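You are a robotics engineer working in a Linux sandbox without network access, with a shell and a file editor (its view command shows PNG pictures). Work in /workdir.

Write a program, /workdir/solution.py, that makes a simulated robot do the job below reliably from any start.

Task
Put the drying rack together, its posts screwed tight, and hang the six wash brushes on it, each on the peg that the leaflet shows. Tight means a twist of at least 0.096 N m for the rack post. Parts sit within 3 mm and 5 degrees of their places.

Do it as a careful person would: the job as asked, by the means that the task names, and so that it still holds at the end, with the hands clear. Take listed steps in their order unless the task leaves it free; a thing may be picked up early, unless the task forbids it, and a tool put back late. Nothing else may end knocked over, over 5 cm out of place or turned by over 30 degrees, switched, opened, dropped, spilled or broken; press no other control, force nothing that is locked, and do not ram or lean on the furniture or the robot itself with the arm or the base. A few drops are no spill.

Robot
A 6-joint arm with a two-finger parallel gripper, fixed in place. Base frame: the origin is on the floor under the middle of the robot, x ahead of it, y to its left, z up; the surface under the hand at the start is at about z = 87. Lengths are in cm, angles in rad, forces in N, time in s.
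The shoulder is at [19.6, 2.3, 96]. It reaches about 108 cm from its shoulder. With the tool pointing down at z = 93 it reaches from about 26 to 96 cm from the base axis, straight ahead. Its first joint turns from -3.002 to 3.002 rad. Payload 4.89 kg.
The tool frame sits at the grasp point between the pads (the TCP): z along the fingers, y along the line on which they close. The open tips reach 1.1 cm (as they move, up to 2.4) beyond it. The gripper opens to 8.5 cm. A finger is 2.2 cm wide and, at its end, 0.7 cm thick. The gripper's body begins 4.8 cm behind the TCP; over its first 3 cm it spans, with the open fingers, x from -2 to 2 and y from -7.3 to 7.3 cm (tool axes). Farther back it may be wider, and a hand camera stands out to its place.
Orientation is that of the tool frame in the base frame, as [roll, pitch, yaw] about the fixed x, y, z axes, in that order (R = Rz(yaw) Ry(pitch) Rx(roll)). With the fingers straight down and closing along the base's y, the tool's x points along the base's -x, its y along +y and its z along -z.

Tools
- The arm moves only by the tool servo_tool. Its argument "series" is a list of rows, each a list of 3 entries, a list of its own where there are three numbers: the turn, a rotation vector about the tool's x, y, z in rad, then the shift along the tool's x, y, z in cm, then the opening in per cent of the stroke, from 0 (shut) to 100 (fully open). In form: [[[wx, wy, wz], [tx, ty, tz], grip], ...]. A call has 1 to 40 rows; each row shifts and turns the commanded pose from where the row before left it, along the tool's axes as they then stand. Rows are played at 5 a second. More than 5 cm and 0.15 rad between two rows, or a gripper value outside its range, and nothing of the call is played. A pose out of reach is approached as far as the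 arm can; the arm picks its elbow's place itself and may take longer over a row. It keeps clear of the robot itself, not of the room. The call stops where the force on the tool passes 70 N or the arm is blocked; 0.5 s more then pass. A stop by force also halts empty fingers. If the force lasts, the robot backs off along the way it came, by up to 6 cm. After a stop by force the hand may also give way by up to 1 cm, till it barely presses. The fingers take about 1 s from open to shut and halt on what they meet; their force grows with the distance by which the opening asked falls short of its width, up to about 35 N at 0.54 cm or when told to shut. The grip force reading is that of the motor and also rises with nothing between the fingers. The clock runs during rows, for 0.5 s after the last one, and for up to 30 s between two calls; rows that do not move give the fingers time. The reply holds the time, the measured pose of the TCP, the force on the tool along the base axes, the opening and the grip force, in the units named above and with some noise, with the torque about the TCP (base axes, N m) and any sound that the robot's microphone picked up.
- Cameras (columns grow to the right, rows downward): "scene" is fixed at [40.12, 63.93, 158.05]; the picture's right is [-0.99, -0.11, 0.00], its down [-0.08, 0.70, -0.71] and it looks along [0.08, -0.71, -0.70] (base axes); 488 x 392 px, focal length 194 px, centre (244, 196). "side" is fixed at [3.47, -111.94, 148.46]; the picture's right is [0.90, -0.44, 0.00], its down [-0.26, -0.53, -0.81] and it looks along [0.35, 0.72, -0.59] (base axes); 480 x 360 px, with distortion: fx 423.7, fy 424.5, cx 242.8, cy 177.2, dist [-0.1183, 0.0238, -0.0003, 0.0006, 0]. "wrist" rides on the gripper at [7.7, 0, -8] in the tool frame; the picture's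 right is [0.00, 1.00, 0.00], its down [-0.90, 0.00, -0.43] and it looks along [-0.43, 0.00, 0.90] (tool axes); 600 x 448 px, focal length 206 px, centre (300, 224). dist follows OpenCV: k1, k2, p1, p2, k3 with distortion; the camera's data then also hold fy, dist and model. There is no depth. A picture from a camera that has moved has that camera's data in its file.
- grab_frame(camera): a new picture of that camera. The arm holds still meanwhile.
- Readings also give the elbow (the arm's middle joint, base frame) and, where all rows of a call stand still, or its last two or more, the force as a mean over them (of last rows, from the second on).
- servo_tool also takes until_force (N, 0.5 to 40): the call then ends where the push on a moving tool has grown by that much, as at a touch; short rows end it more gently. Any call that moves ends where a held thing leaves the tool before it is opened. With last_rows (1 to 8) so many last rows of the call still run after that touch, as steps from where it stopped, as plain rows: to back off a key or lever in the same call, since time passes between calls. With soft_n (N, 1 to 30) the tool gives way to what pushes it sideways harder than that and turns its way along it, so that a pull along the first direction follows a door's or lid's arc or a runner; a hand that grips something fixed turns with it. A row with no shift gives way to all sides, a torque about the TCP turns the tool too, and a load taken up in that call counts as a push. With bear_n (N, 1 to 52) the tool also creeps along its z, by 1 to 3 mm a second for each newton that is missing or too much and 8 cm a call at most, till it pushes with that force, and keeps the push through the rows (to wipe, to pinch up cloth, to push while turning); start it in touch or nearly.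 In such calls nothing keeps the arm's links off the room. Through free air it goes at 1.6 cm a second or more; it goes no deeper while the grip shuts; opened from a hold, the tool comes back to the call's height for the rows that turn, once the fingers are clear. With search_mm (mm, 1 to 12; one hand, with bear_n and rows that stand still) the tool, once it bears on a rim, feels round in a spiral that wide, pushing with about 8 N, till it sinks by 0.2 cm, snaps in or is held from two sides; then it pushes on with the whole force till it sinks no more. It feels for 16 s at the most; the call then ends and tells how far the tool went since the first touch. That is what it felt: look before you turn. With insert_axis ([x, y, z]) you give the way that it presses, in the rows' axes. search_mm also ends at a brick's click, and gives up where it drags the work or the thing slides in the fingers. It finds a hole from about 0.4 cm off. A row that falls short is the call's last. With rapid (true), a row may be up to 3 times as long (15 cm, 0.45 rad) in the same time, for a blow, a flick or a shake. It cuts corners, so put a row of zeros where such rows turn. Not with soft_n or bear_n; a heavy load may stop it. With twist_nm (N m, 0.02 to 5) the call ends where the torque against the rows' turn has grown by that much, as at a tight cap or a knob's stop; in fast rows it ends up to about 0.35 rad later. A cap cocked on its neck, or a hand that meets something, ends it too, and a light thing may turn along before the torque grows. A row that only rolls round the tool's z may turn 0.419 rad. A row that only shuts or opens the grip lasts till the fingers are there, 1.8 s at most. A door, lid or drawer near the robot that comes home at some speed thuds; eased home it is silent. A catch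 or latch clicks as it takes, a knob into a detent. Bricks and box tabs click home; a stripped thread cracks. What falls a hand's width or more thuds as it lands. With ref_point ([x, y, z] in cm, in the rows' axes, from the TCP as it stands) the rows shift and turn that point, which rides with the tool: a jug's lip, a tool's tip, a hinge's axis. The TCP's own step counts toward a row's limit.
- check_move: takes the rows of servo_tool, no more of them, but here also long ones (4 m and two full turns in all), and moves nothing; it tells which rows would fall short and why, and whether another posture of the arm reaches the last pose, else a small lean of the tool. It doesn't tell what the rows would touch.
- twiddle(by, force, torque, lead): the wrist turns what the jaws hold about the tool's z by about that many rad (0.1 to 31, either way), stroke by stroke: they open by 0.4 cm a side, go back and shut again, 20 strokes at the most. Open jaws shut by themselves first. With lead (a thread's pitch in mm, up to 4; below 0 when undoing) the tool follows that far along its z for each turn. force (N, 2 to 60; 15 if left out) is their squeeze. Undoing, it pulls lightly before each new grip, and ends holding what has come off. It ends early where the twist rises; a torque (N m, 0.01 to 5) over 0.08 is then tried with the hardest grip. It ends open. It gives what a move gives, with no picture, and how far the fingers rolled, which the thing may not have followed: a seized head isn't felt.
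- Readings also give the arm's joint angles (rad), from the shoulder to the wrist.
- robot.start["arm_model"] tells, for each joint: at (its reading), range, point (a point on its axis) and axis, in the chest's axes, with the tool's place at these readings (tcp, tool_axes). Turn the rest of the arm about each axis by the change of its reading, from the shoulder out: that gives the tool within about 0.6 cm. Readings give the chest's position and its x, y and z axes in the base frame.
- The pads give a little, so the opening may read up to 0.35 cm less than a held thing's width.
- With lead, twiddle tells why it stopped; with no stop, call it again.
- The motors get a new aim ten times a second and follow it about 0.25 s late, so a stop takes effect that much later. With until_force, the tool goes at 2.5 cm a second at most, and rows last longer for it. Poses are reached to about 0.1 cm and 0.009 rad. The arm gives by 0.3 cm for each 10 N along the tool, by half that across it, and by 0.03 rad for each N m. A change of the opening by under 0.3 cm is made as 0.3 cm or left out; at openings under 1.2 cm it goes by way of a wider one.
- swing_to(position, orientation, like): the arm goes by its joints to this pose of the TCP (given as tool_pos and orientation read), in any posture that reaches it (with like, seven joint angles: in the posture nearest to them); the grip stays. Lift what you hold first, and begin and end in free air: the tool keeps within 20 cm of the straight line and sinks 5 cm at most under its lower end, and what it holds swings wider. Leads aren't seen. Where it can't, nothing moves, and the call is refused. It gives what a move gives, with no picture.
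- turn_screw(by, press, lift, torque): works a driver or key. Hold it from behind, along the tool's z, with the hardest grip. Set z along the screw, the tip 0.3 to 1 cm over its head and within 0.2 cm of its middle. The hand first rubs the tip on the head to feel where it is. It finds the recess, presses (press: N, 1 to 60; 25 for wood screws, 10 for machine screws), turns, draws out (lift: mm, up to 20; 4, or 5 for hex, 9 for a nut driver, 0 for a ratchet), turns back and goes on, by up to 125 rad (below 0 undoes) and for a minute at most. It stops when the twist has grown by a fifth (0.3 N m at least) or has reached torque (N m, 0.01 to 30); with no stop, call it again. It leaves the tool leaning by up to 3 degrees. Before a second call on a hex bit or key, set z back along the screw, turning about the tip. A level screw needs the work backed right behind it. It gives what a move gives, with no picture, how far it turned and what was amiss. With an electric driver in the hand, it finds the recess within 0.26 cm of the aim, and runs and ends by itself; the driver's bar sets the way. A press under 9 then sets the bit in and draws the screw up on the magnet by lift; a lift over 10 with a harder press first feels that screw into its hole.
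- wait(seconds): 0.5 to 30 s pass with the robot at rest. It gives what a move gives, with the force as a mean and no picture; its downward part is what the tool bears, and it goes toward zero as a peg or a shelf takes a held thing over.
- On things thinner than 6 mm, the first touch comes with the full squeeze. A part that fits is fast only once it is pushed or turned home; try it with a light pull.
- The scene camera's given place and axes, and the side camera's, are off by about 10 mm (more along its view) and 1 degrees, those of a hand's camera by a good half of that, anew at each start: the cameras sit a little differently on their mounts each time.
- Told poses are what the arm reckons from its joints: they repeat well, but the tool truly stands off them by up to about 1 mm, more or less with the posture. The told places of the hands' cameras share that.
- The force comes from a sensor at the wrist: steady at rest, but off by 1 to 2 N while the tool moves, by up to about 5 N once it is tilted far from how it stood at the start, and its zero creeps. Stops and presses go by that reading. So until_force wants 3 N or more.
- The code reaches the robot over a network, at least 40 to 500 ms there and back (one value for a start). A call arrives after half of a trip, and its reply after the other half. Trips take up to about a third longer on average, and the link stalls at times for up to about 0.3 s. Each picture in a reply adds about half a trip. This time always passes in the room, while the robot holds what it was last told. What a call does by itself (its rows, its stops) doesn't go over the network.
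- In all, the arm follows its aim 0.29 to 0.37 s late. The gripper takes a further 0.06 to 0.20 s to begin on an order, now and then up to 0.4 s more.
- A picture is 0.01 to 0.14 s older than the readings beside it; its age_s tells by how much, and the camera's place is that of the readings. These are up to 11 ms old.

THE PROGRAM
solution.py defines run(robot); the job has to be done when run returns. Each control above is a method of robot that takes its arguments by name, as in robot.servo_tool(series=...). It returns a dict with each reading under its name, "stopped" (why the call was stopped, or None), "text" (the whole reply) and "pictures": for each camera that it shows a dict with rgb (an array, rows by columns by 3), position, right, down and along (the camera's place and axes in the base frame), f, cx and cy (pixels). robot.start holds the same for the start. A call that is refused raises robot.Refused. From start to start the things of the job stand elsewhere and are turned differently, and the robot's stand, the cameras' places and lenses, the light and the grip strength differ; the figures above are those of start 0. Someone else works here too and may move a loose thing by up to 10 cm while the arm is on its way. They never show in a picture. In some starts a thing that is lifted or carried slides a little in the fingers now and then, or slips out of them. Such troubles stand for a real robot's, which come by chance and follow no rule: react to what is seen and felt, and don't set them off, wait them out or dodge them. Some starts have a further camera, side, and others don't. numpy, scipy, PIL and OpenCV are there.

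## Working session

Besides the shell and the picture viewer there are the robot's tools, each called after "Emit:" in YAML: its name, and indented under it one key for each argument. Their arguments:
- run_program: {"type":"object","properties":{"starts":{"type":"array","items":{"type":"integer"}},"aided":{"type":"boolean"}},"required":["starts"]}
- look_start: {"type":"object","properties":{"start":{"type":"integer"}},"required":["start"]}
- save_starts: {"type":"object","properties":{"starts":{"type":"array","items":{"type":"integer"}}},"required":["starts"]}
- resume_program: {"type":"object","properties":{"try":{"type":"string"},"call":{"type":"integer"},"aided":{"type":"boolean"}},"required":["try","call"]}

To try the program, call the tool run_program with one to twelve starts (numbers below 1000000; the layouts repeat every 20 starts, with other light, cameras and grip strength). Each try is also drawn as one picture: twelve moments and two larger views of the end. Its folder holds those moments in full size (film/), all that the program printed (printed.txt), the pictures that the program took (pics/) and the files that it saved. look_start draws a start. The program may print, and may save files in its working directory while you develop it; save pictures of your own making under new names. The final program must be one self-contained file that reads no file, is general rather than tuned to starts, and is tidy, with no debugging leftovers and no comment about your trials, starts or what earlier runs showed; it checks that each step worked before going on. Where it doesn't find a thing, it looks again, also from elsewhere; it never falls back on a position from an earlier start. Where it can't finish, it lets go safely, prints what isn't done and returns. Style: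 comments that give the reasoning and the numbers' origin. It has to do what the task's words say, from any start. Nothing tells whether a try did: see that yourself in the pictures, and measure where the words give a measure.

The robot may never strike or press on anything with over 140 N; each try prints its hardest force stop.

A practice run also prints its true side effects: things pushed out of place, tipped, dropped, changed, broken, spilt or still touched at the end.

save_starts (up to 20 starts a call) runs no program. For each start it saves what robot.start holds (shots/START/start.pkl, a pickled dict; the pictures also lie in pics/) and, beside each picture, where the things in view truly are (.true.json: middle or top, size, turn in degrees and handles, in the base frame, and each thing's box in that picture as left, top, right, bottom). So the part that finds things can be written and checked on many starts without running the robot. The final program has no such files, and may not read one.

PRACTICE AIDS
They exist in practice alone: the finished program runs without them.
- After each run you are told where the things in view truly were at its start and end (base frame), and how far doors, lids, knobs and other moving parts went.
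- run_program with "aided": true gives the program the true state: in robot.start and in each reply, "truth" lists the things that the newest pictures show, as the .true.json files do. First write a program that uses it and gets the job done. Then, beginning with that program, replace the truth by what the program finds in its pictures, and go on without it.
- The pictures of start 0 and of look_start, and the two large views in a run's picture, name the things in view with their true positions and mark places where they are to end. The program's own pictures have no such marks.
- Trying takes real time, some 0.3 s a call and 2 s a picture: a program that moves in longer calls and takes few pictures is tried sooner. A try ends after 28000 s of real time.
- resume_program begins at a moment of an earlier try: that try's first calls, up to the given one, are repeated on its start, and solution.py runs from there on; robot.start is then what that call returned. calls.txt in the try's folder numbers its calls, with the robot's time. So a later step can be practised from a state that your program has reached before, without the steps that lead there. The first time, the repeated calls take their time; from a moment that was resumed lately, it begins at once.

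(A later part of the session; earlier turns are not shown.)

```bash
cd /workdir && ls -la . src tools runs && cat build.sh && cat src/a_geom.py src/b_arm.py
```

```text
.:
total 72
drwxr-xr-x  9 agent agent  4096 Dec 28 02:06 .
drwxr-xr-x 22 root  root   4096 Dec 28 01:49 ..
-rwxr-xr-x  1 agent agent   142 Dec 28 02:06 build.sh
drwxr-xr-x  2 agent agent  4096 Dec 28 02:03 my
drwxr-xr-x  2 agent agent  4096 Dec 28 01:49 pics
drwxr-xr-x  7 agent agent  4096 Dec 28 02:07 runs
drwxr-xr-x 22 agent agent  4096 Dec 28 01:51 shots
-rw-r--r--  1 agent agent 29212 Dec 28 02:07 solution.py
drwxr-xr-x  2 agent agent  4096 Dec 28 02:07 src
drwxr-xr-x  3 agent agent  4096 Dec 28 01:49 start0
drwxr-xr-x  2 agent agent  4096 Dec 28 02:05 tools

runs:
total 28
drwxr-xr-x 7 agent agent 4096 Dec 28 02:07 .
drwxr-xr-x 9 agent agent 4096 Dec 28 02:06 ..
drwxr-xr-x 3 agent agent 4096 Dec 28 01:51 002_start1
drwxr-xr-x 4 agent agent 4096 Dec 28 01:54 003_start0
drwxr-xr-x 4 agent agent 4096 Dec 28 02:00 004_start0
drwxr-xr-x 4 agent agent 4096 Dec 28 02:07 005_start0
drwxr-xr-x 4 agent agent 4096 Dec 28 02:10 006_start0

src:
total 56
drwxr-xr-x 2 agent agent  4096 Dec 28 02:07 .
drwxr-xr-x 9 agent agent  4096 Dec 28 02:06 ..
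-rw-r--r-- 1 agent agent  1761 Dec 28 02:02 a_geom.py
-rw-r--r-- 1 agent agent  7684 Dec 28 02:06 b_arm.py
-rw-r--r-- 1 agent agent 13417 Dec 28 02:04 c_vision.py
-rw-r--r-- 1 agent agent  3595 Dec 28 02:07 d_parts.py
-rw-r--r-- 1 agent agent  1820 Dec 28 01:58 exp_head.py
-rw-r--r-- 1 agent agent  1118 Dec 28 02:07 x_exp.py
-rw-r--r-- 1 agent agent  1020 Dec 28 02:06 y1.py
-rw-r--r-- 1 agent agent  1637 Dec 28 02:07 y2.py

tools:
total 64
drwxr-xr-x 2 agent agent 4096 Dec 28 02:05 .
drwxr-xr-x 9 agent agent 4096 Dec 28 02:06 ..
-rw-r--r-- 1 agent agent 2338 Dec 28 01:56 ba0.py
-rw-r--r-- 1 agent agent 2981 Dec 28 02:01 ba1.py
-rw-r--r-- 1 agent agent  556 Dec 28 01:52 c.py
-rw-r--r-- 1 agent agent  772 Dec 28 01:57 crop.py
-rw-r--r-- 1 agent agent 2430 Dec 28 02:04 dev.py
-rw-r--r-- 1 agent agent 6328 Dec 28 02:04 model.py
-rw-r--r-- 1 agent agent 1215 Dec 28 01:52 montage0.py
-rw-r--r-- 1 agent agent 1855 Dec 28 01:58 ortho.py
-rw-r--r-- 1 agent agent  649 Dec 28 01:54 sheet.py
-rw-r--r-- 1 agent agent  341 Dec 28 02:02 t1.py
-rw-r--r-- 1 agent agent  406 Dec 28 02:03 t2.py
-rw-r--r-- 1 agent agent  925 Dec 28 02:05 t3.py
-rw-r--r-- 1 agent agent  646 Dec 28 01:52 z.py
#!/bin/bash
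cd /workdir; (for n in "$@"; do cat src/$n.py; done) > solution.py; python3 -c "import ast;ast.parse(open('solution.py').read())"
import itertools

import cv2
import numpy as np
from scipy import fft
from scipy.ndimage import gaussian_filter1d, maximum_filter, maximum_filter1d
from scipy.spatial.transform import Rotation

# ---------------------------------------------------------------------------------------------
# Poses: 4 x 4 matrices, cm and rad.
# ---------------------------------------------------------------------------------------------
X, Y, Z = np.eye(3)
inv = np.linalg.inv
norm = np.linalg.norm


def pose(place=(0, 0, 0), turn=None):
    T = np.eye(4)
    T[:3, 3] = place
    if turn is not None:
        T[:3, :3] = turn
    return T


def shift(x=0.0, y=0.0, z=0.0):
    return pose((x, y, z))


def spin(axis, angle):
    return pose(turn=Rotation.from_rotvec(np.multiply(axis, angle)).as_matrix())


def nudge(step):
    """The small move given as three shifts and a rotation vector."""
    return pose(step[:3], Rotation.from_rotvec(step[3:]).as_matrix())


def step_between(A, B):
    """The step, in A's axes, for which A @ nudge(step) is B."""
    D = inv(A) @ B
    return np.r_[D[:3, 3], Rotation.from_matrix(D[:3, :3]).as_rotvec()]


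def apply(T, points):
    return np.asarray(points, float) @ T[:3, :3].T + T[:3, 3]


def unit(v):
    return v / np.maximum(norm(v, axis=-1, keepdims=True), 1e-9)


def wrap(angle):
    return (angle + np.pi) % (2 * np.pi) - np.pi


def heading(T):
    return np.arctan2(T[1, 0], T[0, 0])


def level(x, y, z, yaw):
    return shift(x, y, z) @ spin(Z, yaw)


def apart(A, B):
    return norm(A[:3, 3] - B[:3, 3])


def lean(T):
    """The angle between a pose's z and the vertical."""
    return np.arccos(np.clip(T[2, 2], -1, 1))


# Fingers straight down, with the camera on the side of the x axis.
DOWN = spin(X, np.pi)


# ---------------------------------------------------------------------------------------------
# The arm: kinematics, and moves given as poses in the base frame.
# ---------------------------------------------------------------------------------------------
class Trouble(Exception):
    """A step did not go as it should; the message says what was seen or felt."""


class Chain:
    """The six joints, in the posture that the arm starts in: elbow up, wrist not flipped."""

    def __init__(self, start):
        model = start["arm_model"]
        point = np.array(model["point"], float) + start["chest position"]
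        axis = np.array(model["axis"], float)
        across = axis[1]

        def in_plane(v):
            return norm(v - across * (v @ across))

        wrist = point[5] + axis[5] * ((point[6] - point[5]) @ axis[5])
        self.foot = point[0]
        self.upper, self.fore = in_plane(point[3] - point[1]), in_plane(point[4] - point[3])
        self.shoulder_side = (point[1] - point[0]) @ across
        self.elbow_side = (point[3] - point[0]) @ across
        self.wrist_side = (wrist - point[0]) @ across
        self.wrist_link = in_plane(wrist - point[4])
        self.hand = norm(np.array(model["tcp"]) + start["chest position"] - wrist)
        self.low, self.high = np.array(model["range"], float)[[0, 1, 3, 4, 5, 6]].T

    def joints(self, T):
        """The joint angles for a pose of the TCP, or None where the arm is too short."""
        z = T[:3, 2]
        wrist = T[:3, 3] - self.hand * z - self.foot
        radius = np.hypot(wrist[0], wrist[1])
        if radius < self.wrist_side + 1:
            return None
        q1 = np.arctan2(wrist[1], wrist[0]) - np.arcsin(self.wrist_side / radius)
        out, across = self._plane(q1)
        q5 = np.arccos(np.clip(-z @ across, -1, 1))
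        link = unit(np.cross(z, across))
        ahead, up = (wrist - self.wrist_link * link) @ out, (wrist - self.wrist_link * link)[2]
        bend = (ahead ** 2 + up ** 2 - self.upper ** 2 - self.fore ** 2) / (2 * self.upper * self.fore)
        if abs(bend) > 1:
            return None
        q3 = np.arccos(bend)
        q2 = np.arctan2(ahead, up) - np.arctan2(self.fore * np.sin(q3), self.upper + self.fore * bend)
        q4 = q2 + q3 - np.arctan2(-link[2], link @ out)
        q6 = np.arctan2(np.cross(-link, T[:3, 0]) @ z, -link @ T[:3, 0])
        return np.array([q1, q2, q3, q4, q5, q6])

    def spare(self, q):
        """How far the joint nearest to its limit is from it."""
        return -1.0 if q is None else min((q - self.low).min(), (self.high - q).min())

    def turn(self, q):
        """The tool's axes at these joint angles."""
        out, across = self._plane(q[0])
        pitch = q[1] + q[2] - q[3]
        link = np.cos(pitch) * out - np.sin(pitch) * Z
        z = np.sin(q[4]) * np.cross(across, link) - np.cos(q[4]) * across
        x = -np.cos(q[5]) * link - np.sin(q[5]) * np.cross(z, link)
        return np.c_[x, np.cross(z, x), z]

    def spheres(self, T, q):
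        """Rows of x, y, z and radius that cover the forearm and the wrist."""
        out, across = self._plane(q[0])
        wrist = T[:3, 3] - self.hand * T[:3, 2]
        middle = wrist - self.wrist_link * unit(np.cross(T[:3, 2], across))
        fore_end = middle - (self.wrist_side - self.elbow_side) * across
        elbow = self.foot + self.upper * (np.sin(q[1]) * out + np.cos(q[1]) * Z) + self.elbow_side * across
        links = ((wrist, middle, 3), (middle, fore_end, 4), (fore_end, elbow, 9))
        centres = np.vstack([np.linspace(a, b, count) for a, b, count in links])
        return np.c_[centres, np.full(len(centres), 5.8)]

    @staticmethod
    def _plane(q1):
        return np.array([np.cos(q1), np.sin(q1), 0]), np.array([-np.sin(q1), np.cos(q1), 0])


STROKE = 8.5  # cm between the open fingers


class Arm:
    """Keeps the readings and the commanded pose, from which the rows of each call go on."""

    def __init__(self, robot):
        self.robot = robot
        self.chain = Chain(robot.start)
        self.read(robot.start)
        self.aim = self.T.copy()
        self.opening = 100.0 if self.width > STROKE - 0.3 or robot.start["finger_force"] < 5 else 0.0

    def read(self, reply):
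        self.reply = reply
        self.T = pose(reply["tool_pos"], Rotation.from_euler("xyz", reply["orientation"]).as_matrix())
        self.force = np.array(reply["contact_force"], float)
        self.width = float(reply["grip_width"])
        self.stopped = reply.get("stopped")
        return reply

    def adopt(self, reply):
        """Take the readings of a call that moved the commanded pose by itself."""
        self.read(reply)
        self.aim = self.T.copy()
        return reply

    def play(self, poses, settle=1, **options):
        """Go through these poses, one a row. True unless the call was stopped."""
        rows = []
        for T in list(poses) + [poses[-1] if len(poses) else self.aim] * settle:
            step = step_between(self.aim, T)
            rows.append([step[3:].tolist(), step[:3].tolist(), self.opening])
            self.aim = T
        for first in range(0, len(rows), 40):
            self.read(self.robot.servo_tool(series=rows[first:first + 40], **options))
            if self.stopped or "bear_n" in options or "soft_n" in options:
                self.aim = self.T.copy()
            if self.stopped:
                return False
        # The arm stands within half a step (0.05 cm, 0.0045 rad) of its aim. Any more, in free
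        # air, means that the aim is not where it is thought to be.
        if norm(self.force) < 4.0:
            gap = self.T[:3, 3] - self.aim[:3, 3]
            turn = step_between(self.aim, self.T)[3:]
            self.aim = pose(self.aim[:3, 3] + gap - np.clip(gap, -0.06, 0.06), self.aim[:3, :3])
            self.aim = self.aim @ nudge(np.r_[0, 0, 0, turn - np.clip(turn, -0.006, 0.006)])
        return True

    def way(self, start, goal, stride=3.0, swing=0.12):
        """Poses along the straight line, turning the way round that the last joint allows."""
        a, b = self.chain.joints(start), self.chain.joints(goal)
        step = step_between(start, goal)
        if norm(step[3:]) < 0.3 or a is None or b is None:
            def turn(s):
                return (start @ nudge(step * s))[:3, :3]
        else:
            def turn(s):
                return self.chain.turn(a + (b - a) * s)
        fine = Rotation.from_matrix([turn(s) for s in np.linspace(0, 1, 13)])
        angle = 12 * (fine[:-1].inv() * fine[1:]).magnitude().max()
        count = int(np.ceil(max(apart(start, goal) / stride, angle / swing, 1)))
        return [pose(start[:3, 3] + (goal[:3, 3] - start[:3, 3]) * s, turn(s))
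                for s in np.arange(1, count) / count] + [goal]

    def route(self, goals, **pace):
        poses = [self.aim]
        for goal in goals:
            poses += self.way(poses[-1], goal, **pace)
        return poses[1:]

    def go(self, *goals, **pace):
        """A move through free air."""
        if not self.play(self.route(goals, **pace)):
            raise Trouble("the arm was stopped on its way: %s" % self.stopped)
        if apart(self.T, goals[-1]) > 0.6:
            raise Trouble("the arm fell %.1f cm short of a pose" % apart(self.T, goals[-1]))

    def feel(self, goal, force, stride=0.3):
        """A slow move that ends at a touch. True if it touched."""
        return not self.play(self.route([goal], stride=stride, swing=0.03), until_force=force)

    def fingers(self, width):
        self.opening = float(np.clip(100 * width / STROKE, 0, 100))
        self.play([], settle=2)
        return self.width
```

```bash
cd /workdir && cat src/c_vision.py src/d_parts.py
```

```text
# ---------------------------------------------------------------------------------------------
# Seeing: the parts' edges are fitted to pictures of the wrist camera.
# ---------------------------------------------------------------------------------------------
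class View:
    """One picture of the wrist camera, with where the hand was and how wide it stood."""

    def __init__(self, picture, hand, width, lens):
        rgb = np.asarray(picture["rgb"])
        self.f = float(picture["f"])
        self.centre = np.array([picture["cx"], picture["cy"]], float) - 0.5  # pixel middles
        if picture.get("dist") is not None:
            fy = picture.get("fy", self.f)
            given = np.array([[self.f, 0, self.centre[0]], [0, fy, self.centre[1]], [0, 0, 1]])
            square = np.array([[self.f, 0, self.centre[0]], [0, self.f, self.centre[1]], [0, 0, 1]])
            rgb = cv2.undistort(rgb, given, np.asarray(picture["dist"], float), None, square)
        self.rgb = rgb.astype(np.float32)
        self.hand, self.width = hand, width
        self.lens = lens

    @property
    def camera(self):
        return self.hand @ self.lens.mount

    def pixels(self, points):
        q = apply(inv(self.camera), points)
        return self.f * q[..., :2] / np.maximum(q[..., 2:], 0.3) + self.centre

    def sample(self, uv, image=None):
        uv = np.clip(uv, -1e4, 1e4).astype(np.float32)
        return cv2.remap(self.rgb if image is None else image, uv[..., 0], uv[..., 1],
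                         cv2.INTER_LINEAR, borderMode=cv2.BORDER_CONSTANT)

    def free(self):
        """Where the picture shows the room and not the gripper or its own border."""
        key = self.lens.mount.tobytes()
        if getattr(self, "_key", None) != key:
            mask = np.zeros(self.rgb.shape[:2], np.uint8)
            for corners in gripper_blocks(self.width):
                uv = np.clip(self.pixels(apply(self.hand, corners)), -4000, 4000)
                cv2.fillConvexPoly(mask, cv2.convexHull(np.round(uv).astype(np.int32)), 1)
            mask[[0, -1], :] = mask[:, [0, -1]] = 1
            grow = 2 * self.lens.doubt_px + 1
            self._free = 1 - cv2.dilate(mask, np.ones((grow, grow), np.uint8))
            self._key = key
        return self._free

    def shows(self, points):
        uv = self.pixels(points)
        ahead = apply(inv(self.camera), points)[..., 2] > 1.0
        return ahead & (self.sample(uv[None], self.free())[0] > 0)

    def colours(self, points):
        return self.sample(self.pixels(points)[None])[0]


class Lens:
    """The wrist camera's place on the hand: as told at first, then as calibrated."""

    def __init__(self, mount):
        self.mount = mount
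        self.doubt_px = 22  # 1 cm at the fingers' distance, until the camera is calibrated


def told_camera(picture):
    axes = np.array([picture["right"], picture["down"], picture["along"]], float).T
    return pose(picture["position"], Rotation.from_matrix(axes).as_matrix())


def box(xs, ys, zs):
    return np.array(list(itertools.product(xs, ys, zs)), float)


def tip_reach(width):
    """How far the finger tips stand beyond the TCP: they swing on 5.7 cm links."""
    return -3.25 + np.sqrt(5.65 ** 2 - min(max(width / 2 - 0.6, -0.6), 3.7) ** 2)


def gripper_blocks(width):
    """Convex blocks, in the tool's axes, that cover what the camera sees of the gripper."""
    half, tip = width / 2, tip_reach(width)
    blocks = [np.vstack([box((-1.9, 1.9), (-1.7, 1.7), (-5.2,)), box((-2.0, 2.6), (-3.2, 3.2), (-6.3,)),
                         box((-2.0, 3.7), (-3.7, 3.7), (-9.0,))])]
    for side in (1, -1):
        flip = np.array([1, side, 1])
        pad = box((-1.1, 1.1), (half, half + 0.75), (tip - 3.8, tip))
        back = np.vstack([box((-0.8, 0.8), (half + 0.5, half + 1.25), (tip - 0.8,)),
                          box((-1.3, 1.3), (half + 0.3, half + 2.2), (tip - 3.8,))])
        knuckle = box((-1.5, 1.5), (half + 0.1, half + 3.0), (tip - 5.2, tip - 3.7))
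        links = np.vstack([box((-1.9, 1.9), (half + 0.1, half + 3.0), (tip - 4.9,)),
                           box((-1.9, 1.9), (0.6, 7.0), (-8.5,))])
        blocks += [block * flip for block in (pad, back, knuckle, links)]
    return blocks


class Edges:
    """Points along a part's edges, in its own axes.

    Each has its place, the edge's direction, and the outward normals of the two faces that meet
    there. The second normal is as long as its face is wide. A point with a radius lies on the
    axis of a round piece and stands for that piece's outline, whichever way it is seen.
    """

    def __init__(self, *tables):
        self.table = np.vstack(tables)
        self.place, self.way, self.top, self.side = (self.table[:, i:i + 3] for i in (0, 3, 6, 9))
        self.radius = self.table[:, 12]

    def where(self, keep):
        return Edges(self.table[keep])


def outline(corners, z, up=1, side=0.0, closed=True, pitch=0.2):
    """Edge points of a counter-clockwise outline on a face at height z that looks up or down."""
    corners = np.asarray(corners, float)
    if closed:
        corners = np.vstack([corners, corners[:1]])
    run = np.r_[0, np.cumsum(norm(np.diff(corners, axis=0), axis=1))]
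    count = max(int(round(run[-1] / pitch)), 1)
    at = (np.arange(count) + 0.5) * run[-1] / count
    piece = np.searchsorted(run, at) - 1
    way = unit(corners[piece + 1] - corners[piece])
    table = np.zeros((count, 13))
    table[:, :2] = corners[piece] + way * (at - run[piece])[:, None]
    table[:, 2], table[:, 3:5], table[:, 8] = z, way, up
    table[:, 9], table[:, 10] = way[:, 1] * side, -way[:, 0] * side
    return table


def prism(corners, low, high, **options):
    return np.vstack([outline(corners, high, 1, high - low, **options),
                      outline(corners, low, -1, high - low, **options)])


def rod(start, end, radius, end_radius=None, pitch=0.2):
    start, end = np.asarray(start, float), np.asarray(end, float)
    count = max(int(round(norm(end - start) / pitch)), 1)
    at = (np.arange(count) + 0.5) / count
    table = np.zeros((count, 13))
    table[:, :3] = start + at[:, None] * (end - start)
    table[:, 3:6] = unit(end - start)
    table[:, 12] = radius + at * ((radius if end_radius is None else end_radius) - radius)
    other = table.copy()
    other[:, 12] *= -1
    return np.vstack([table, other])


def moved(T, table):
    out = table.copy()
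    out[:, :3] = apply(T, table[:, :3])
    for i in (3, 6, 9):
        out[:, i:i + 3] = table[:, i:i + 3] @ T[:3, :3].T
    return out


def arc(x, y, radius, start=0.0, end=2 * np.pi, count=24):
    angles = np.linspace(start, end, count + 1)
    return np.c_[x + radius * np.cos(angles), y + radius * np.sin(angles)]


def circle(x, y, radius):
    return arc(x, y, radius)[:-1]


def oblong(length, width, radius=0.0, x=0.0, y=0.0):
    return np.vstack([arc(x + i * (length / 2 - radius), y + j * (width / 2 - radius), radius,
                          k * np.pi / 2, (k + 1) * np.pi / 2, 6 if radius else 0)
                      for k, (i, j) in enumerate(((1, 1), (-1, 1), (-1, -1), (1, -1)))])


PROFILE_STEP = 0.5  # pixels between samples across an edge


class Trace:
    """A part's visible edges as one view would show them, and the contrast found across them."""

    def __init__(self, edges, T, view, reach):
        eye = apply(inv(T), view.camera[:3, 3])
        sight = eye - edges.place
        distance = norm(sight, axis=1)
        across = np.cross(edges.way, unit(sight))
        slant = norm(across, axis=1)
        ratio = np.clip(edges.radius / np.maximum(distance * slant, 1e-6), -1, 1)
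        toward = np.cross(unit(across), edges.way)
        points = edges.place + edges.radius[:, None] * (
            unit(across) * np.sqrt(1 - ratio ** 2)[:, None] + toward * ratio[:, None])
        top_seen = (sight * edges.top).sum(1) > 0.1 * distance
        side_px = view.f * (sight * edges.side).sum(1) / distance ** 2
        # Two edges under 2 px apart blur into one, which lies on neither of them.
        crease = np.where(top_seen, (side_px < 0.4) | (side_px > 2.0), side_px > 2.0)
        seen = np.where(edges.radius != 0, slant > 0.25, crease & (slant > 0.1))
        self.seen = seen & view.shows(apply(T, points))
        self.count = int(self.seen.sum())
        if not self.count:
            return
        points, way = points[self.seen], edges.way[self.seen]
        self.uv = view.pixels(apply(T, points))
        along = unit(view.pixels(apply(T, points + 0.01 * way)) - self.uv)
        self.normal = np.c_[along[:, 1], -along[:, 0]]

        # Pixels across the edge for each step of the part, and for each step of the camera.
        to_camera = inv(view.camera) @ T
        q = apply(to_camera, points)
        slope = view.f / q[:, 2:] * np.c_[self.normal, -(self.normal * q[:, :2]).sum(1) / q[:, 2]]
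        self.by_camera = -np.c_[slope, np.cross(q, slope)]
        slope = slope @ to_camera[:3, :3]
        self.by_part = np.c_[slope, np.cross(points, slope)]

        self.half = int(np.ceil(reach / PROFILE_STEP)) + 2
        offsets = np.arange(-self.half, self.half + 1) * PROFILE_STEP
        line = self.uv[:, None] + offsets[None, :, None] * self.normal[:, None]
        colour = sum(view.sample(line + k * along[:, None]) for k in (-1, 0, 1)) / 3
        change = gaussian_filter1d(colour, 1.2, axis=1, order=1, mode="nearest") / PROFILE_STEP
        # Shadows change brightness alone, so a change of hue counts for more.
        grey = change.mean(2, keepdims=True)
        self.slope = norm(grey + 2.0 * (change - grey), axis=2) / np.sqrt(3)
        light = gaussian_filter1d(colour.mean(2), 5.0, axis=1, mode="nearest")
        contrast = self.slope / (light + 25.0)
        usable = view.sample(line, view.free()) > 0
        self.strength = usable * contrast ** 2 / (contrast ** 2 + 0.03 ** 2)
        self.peak = np.zeros_like(usable)
        self.peak[:, 1:-1] = ((self.slope[:, 1:-1] >= self.slope[:, :-2])
                              & (self.slope[:, 1:-1] > self.slope[:, 2:]))

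    def nearest(self, spread):
        """For each point the offset in pixels of the likeliest edge, and that edge's strength."""
        offsets = np.arange(-self.half, self.half + 1) * PROFILE_STEP
        merit = self.peak * self.strength * np.sqrt(self.slope) * np.exp(-0.5 * (offsets / spread) ** 2)
        best = np.clip(merit.argmax(1), 1, len(offsets) - 2)
        rows = np.arange(self.count)
        before, at, after = (self.slope[rows, best + k] for k in (-1, 0, 1))
        fine = np.clip(0.5 * (before - after) / np.minimum(before - 2 * at + after, -1e-6), -1, 1)
        return offsets[best] + fine * PROFILE_STEP, self.strength[rows, best] * self.peak[rows, best]

    def merit(self, steps, blur):
        """How much edge the points would lie on after each of these steps of the part."""
        ridge = maximum_filter1d(self.peak * self.strength, 1 + 2 * int(blur / PROFILE_STEP / 2), axis=1)
        ridge = gaussian_filter1d(ridge, max(blur / PROFILE_STEP / 2, 1.0), axis=1)
        index = np.rint(steps @ self.by_part.T / PROFILE_STEP).astype(int) + self.half
        return ridge[np.arange(self.count), np.clip(index, 0, 2 * self.half)].sum(1)


def traces(edges, T, views, reach):
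    found = (Trace(edges, T, view, reach) for view in views)
    return [trace for trace in found if trace.count]


def weights(offset, strength, spread):
    return strength / (1 + (offset / (0.5 * spread)) ** 2) ** 2


class Fit:
    """A part's pose, the share of its visible edges found there, and how many were in view."""

    def __init__(self, T, support=0.0, count=0):
        self.T, self.support, self.count = T, support, count


def fit(edges, T, views, doubt):
    """Fit a part to views. `doubt` is how far off T may be, in each of the part's six freedoms."""
    doubt = np.asarray(doubt, float)
    start, random = T, np.random.default_rng(0)
    # A random search, narrowing, gets past neighbouring edges that would trap a descent.
    for scale in (1.0, 0.4, 0.15):
        probe = traces(edges, T, views, 1.0)
        if not probe:
            return Fit(start)
        swing = np.percentile(np.concatenate([norm(t.by_part * doubt, axis=1) for t in probe]), 80) * scale
        if swing < 0.5:
            break
        steps = random.uniform(-1, 1, (1500, 6)) * doubt * scale
        steps[0] = 0
        merit = sum(t.merit(steps, 0.2 * swing) for t in traces(edges, T, views, min(2 * swing + 2, 60)))
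        T = T @ nudge(steps[np.argmax(merit)])
    for spread in (1.5, 1.0, 1.0, 0.7, 0.7):
        stiff = np.diag(1 / np.maximum(doubt, 1e-5) ** 2)
        normal, right = stiff.copy(), -stiff @ step_between(start, T)
        for trace in traces(edges, T, views, 3.0):
            offset, strength = trace.nearest(spread)
            w = weights(offset, strength, spread) / 0.5 ** 2
            normal += trace.by_part.T @ (trace.by_part * w[:, None])
            right += trace.by_part.T @ (w * offset)
        T = T @ nudge(np.linalg.solve(normal, right))
    return rate(edges, T, views)


def rate(edges, T, views):
    found = [trace.nearest(0.7) for trace in traces(edges, T, views, 3.0)]
    if not found:
        return Fit(T)
    offset, strength = (np.concatenate(column) for column in zip(*found))
    return Fit(T, float(np.mean(strength * np.exp(-0.5 * (offset / 0.6) ** 2))), len(offset))


# ---------------------------------------------------------------------------------------------
# The parts. Sizes were measured in close pictures of them, in cm.
# ---------------------------------------------------------------------------------------------
# Base: origin under its middle, x to the right as seen from the front, y toward the studs.
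BASE_TOP, STUD_TOP = 1.95, 3.2
STUDS = ((-7.6, 2.4), (7.6, 2.4))
RECESSES = ((-5.8, -1.7), (5.8, -1.7))
RECESS_FLOOR = 1.25
BASE_RIM = prism(oblong(24.4, 9.8, 0.62), 0, BASE_TOP, pitch=0.3)
RECESS_RIMS = [outline(oblong(11.16, 4.14, 0, x, y)[::-1], BASE_TOP, side=0.8, pitch=0.3) for x, y in RECESSES]
STUD_RODS = [rod((x, y, BASE_TOP + 0.1), (x, y, STUD_TOP - 0.2), 0.22, pitch=0.1) for x, y in STUDS]

# Dish: origin under its middle, x along it.
DISH_TOP, DISH_WIDTH = 1.66, 4.0
DISH = np.vstack([outline(oblong(10.96, 3.96, 0.5), DISH_TOP, side=1.4),
                  outline(oblong(10.5, 3.5, 0.28)[::-1], DISH_TOP, side=1.4)])

# Post: origin in the middle of its foot, z up to the brass pin.
POST_SHOULDER, POST_TOP, POST_WIDTH = 16.9, 18.8, 2.0
POST = np.vstack([rod((0, 0, 0.2), (0, 0, POST_SHOULDER - 0.2), 0.99),
                  outline(circle(0, 0, 0.95), POST_SHOULDER, side=3, pitch=0.15),
                  outline(circle(0, 0, 0.97), 0, -1, side=3, pitch=0.15),
                  rod((0, 0, POST_SHOULDER + 0.2), (0, 0, POST_TOP - 0.4), 0.38, pitch=0.1),
                  outline(circle(0, 0, 0.24), POST_TOP, side=1, pitch=0.1)])

# Holder: a slab with two pins, on which the posts stand at first.
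HOLDER_TOP = 1.2
HOLDER_PINS = (-3.2, 3.2)
HOLDER = prism(oblong(12.0, 5.6), 0, HOLDER_TOP)

# Rail: origin under the middle of the bar, x along it, the pegs pointing to -y.
RAIL_TOP, RAIL_WIDTH, PEG_HEIGHT, PEG_LENGTH = 1.6, 2.4, 0.8, 3.1
PEGS = [(k - 2.5) * 3.79 for k in range(6)]
PEG = np.vstack([rod((0, 0, 0.3), (0, 0, 2.5), 0.19), rod((0, 0, 2.75), (0, 0, 3.07), 0.29, 0.12, pitch=0.1),
                 outline(circle(0, 0, 0.29), 2.73, side=0.5, pitch=0.12)])
RAIL_BAR = prism(oblong(23.0, RAIL_WIDTH), 0, RAIL_TOP)
RAIL_HOLES = np.vstack([outline(circle(x, 0, 0.46), RAIL_TOP, pitch=0.1) for x, _ in STUDS])
RAIL_PEGS = [moved(shift(x, -RAIL_WIDTH / 2, PEG_HEIGHT) @ spin(X, np.pi / 2), PEG) for x in PEGS]
RAIL = np.vstack([RAIL_BAR, RAIL_HOLES] + RAIL_PEGS)

# Brush: origin in the middle of its eye, x from the bristles to the eye, z through the flat side.
BRUSH_HALF, EYE_RADIUS, HANDLE_WIDTH = 0.31, 0.48, 1.37
BRUSH_SIZES = {"red": (3.4, 15.1), "yellow": (3.0, 14.7), "green": (2.6, 14.3),
               "blue": (2.2, 13.9), "white": (1.8, 13.5), "black": (1.4, 13.1)}


def handle_outline(colour):
    width, length = BRUSH_SIZES[colour]
    ferrule = 5.52 - length
    half = np.array([(ferrule, width / 2), (ferrule + 0.55, width / 2), (ferrule + 2.05, 0.63),
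                     (-4.5, 0.685), (-2.05, 0.59), (-0.52, 0.72)])
    return np.vstack([half * (1, -1), arc(0, 0, 0.89, -2.2, 2.2)[1:-1], half[::-1]])


def brush_edges(colour):
    width, length = BRUSH_SIZES[colour]
    end, half = 0.94 - length, width / 2
    bristles = [(end + 2.7, half - 0.04), (end, half - 0.09), (end, 0.09 - half), (end + 2.7, 0.04 - half)]
    return np.vstack([prism(handle_outline(colour), -BRUSH_HALF, BRUSH_HALF, closed=False, pitch=0.15),
                      outline(circle(0, 0, EYE_RADIUS), BRUSH_HALF, pitch=0.08),
                      outline(bristles, 0.26, side=0.5, closed=False)]
                     + [outline([(end + x, -half), (end + x, half)], BRUSH_HALF, closed=False) for x in (2.73, 4.59)])
```

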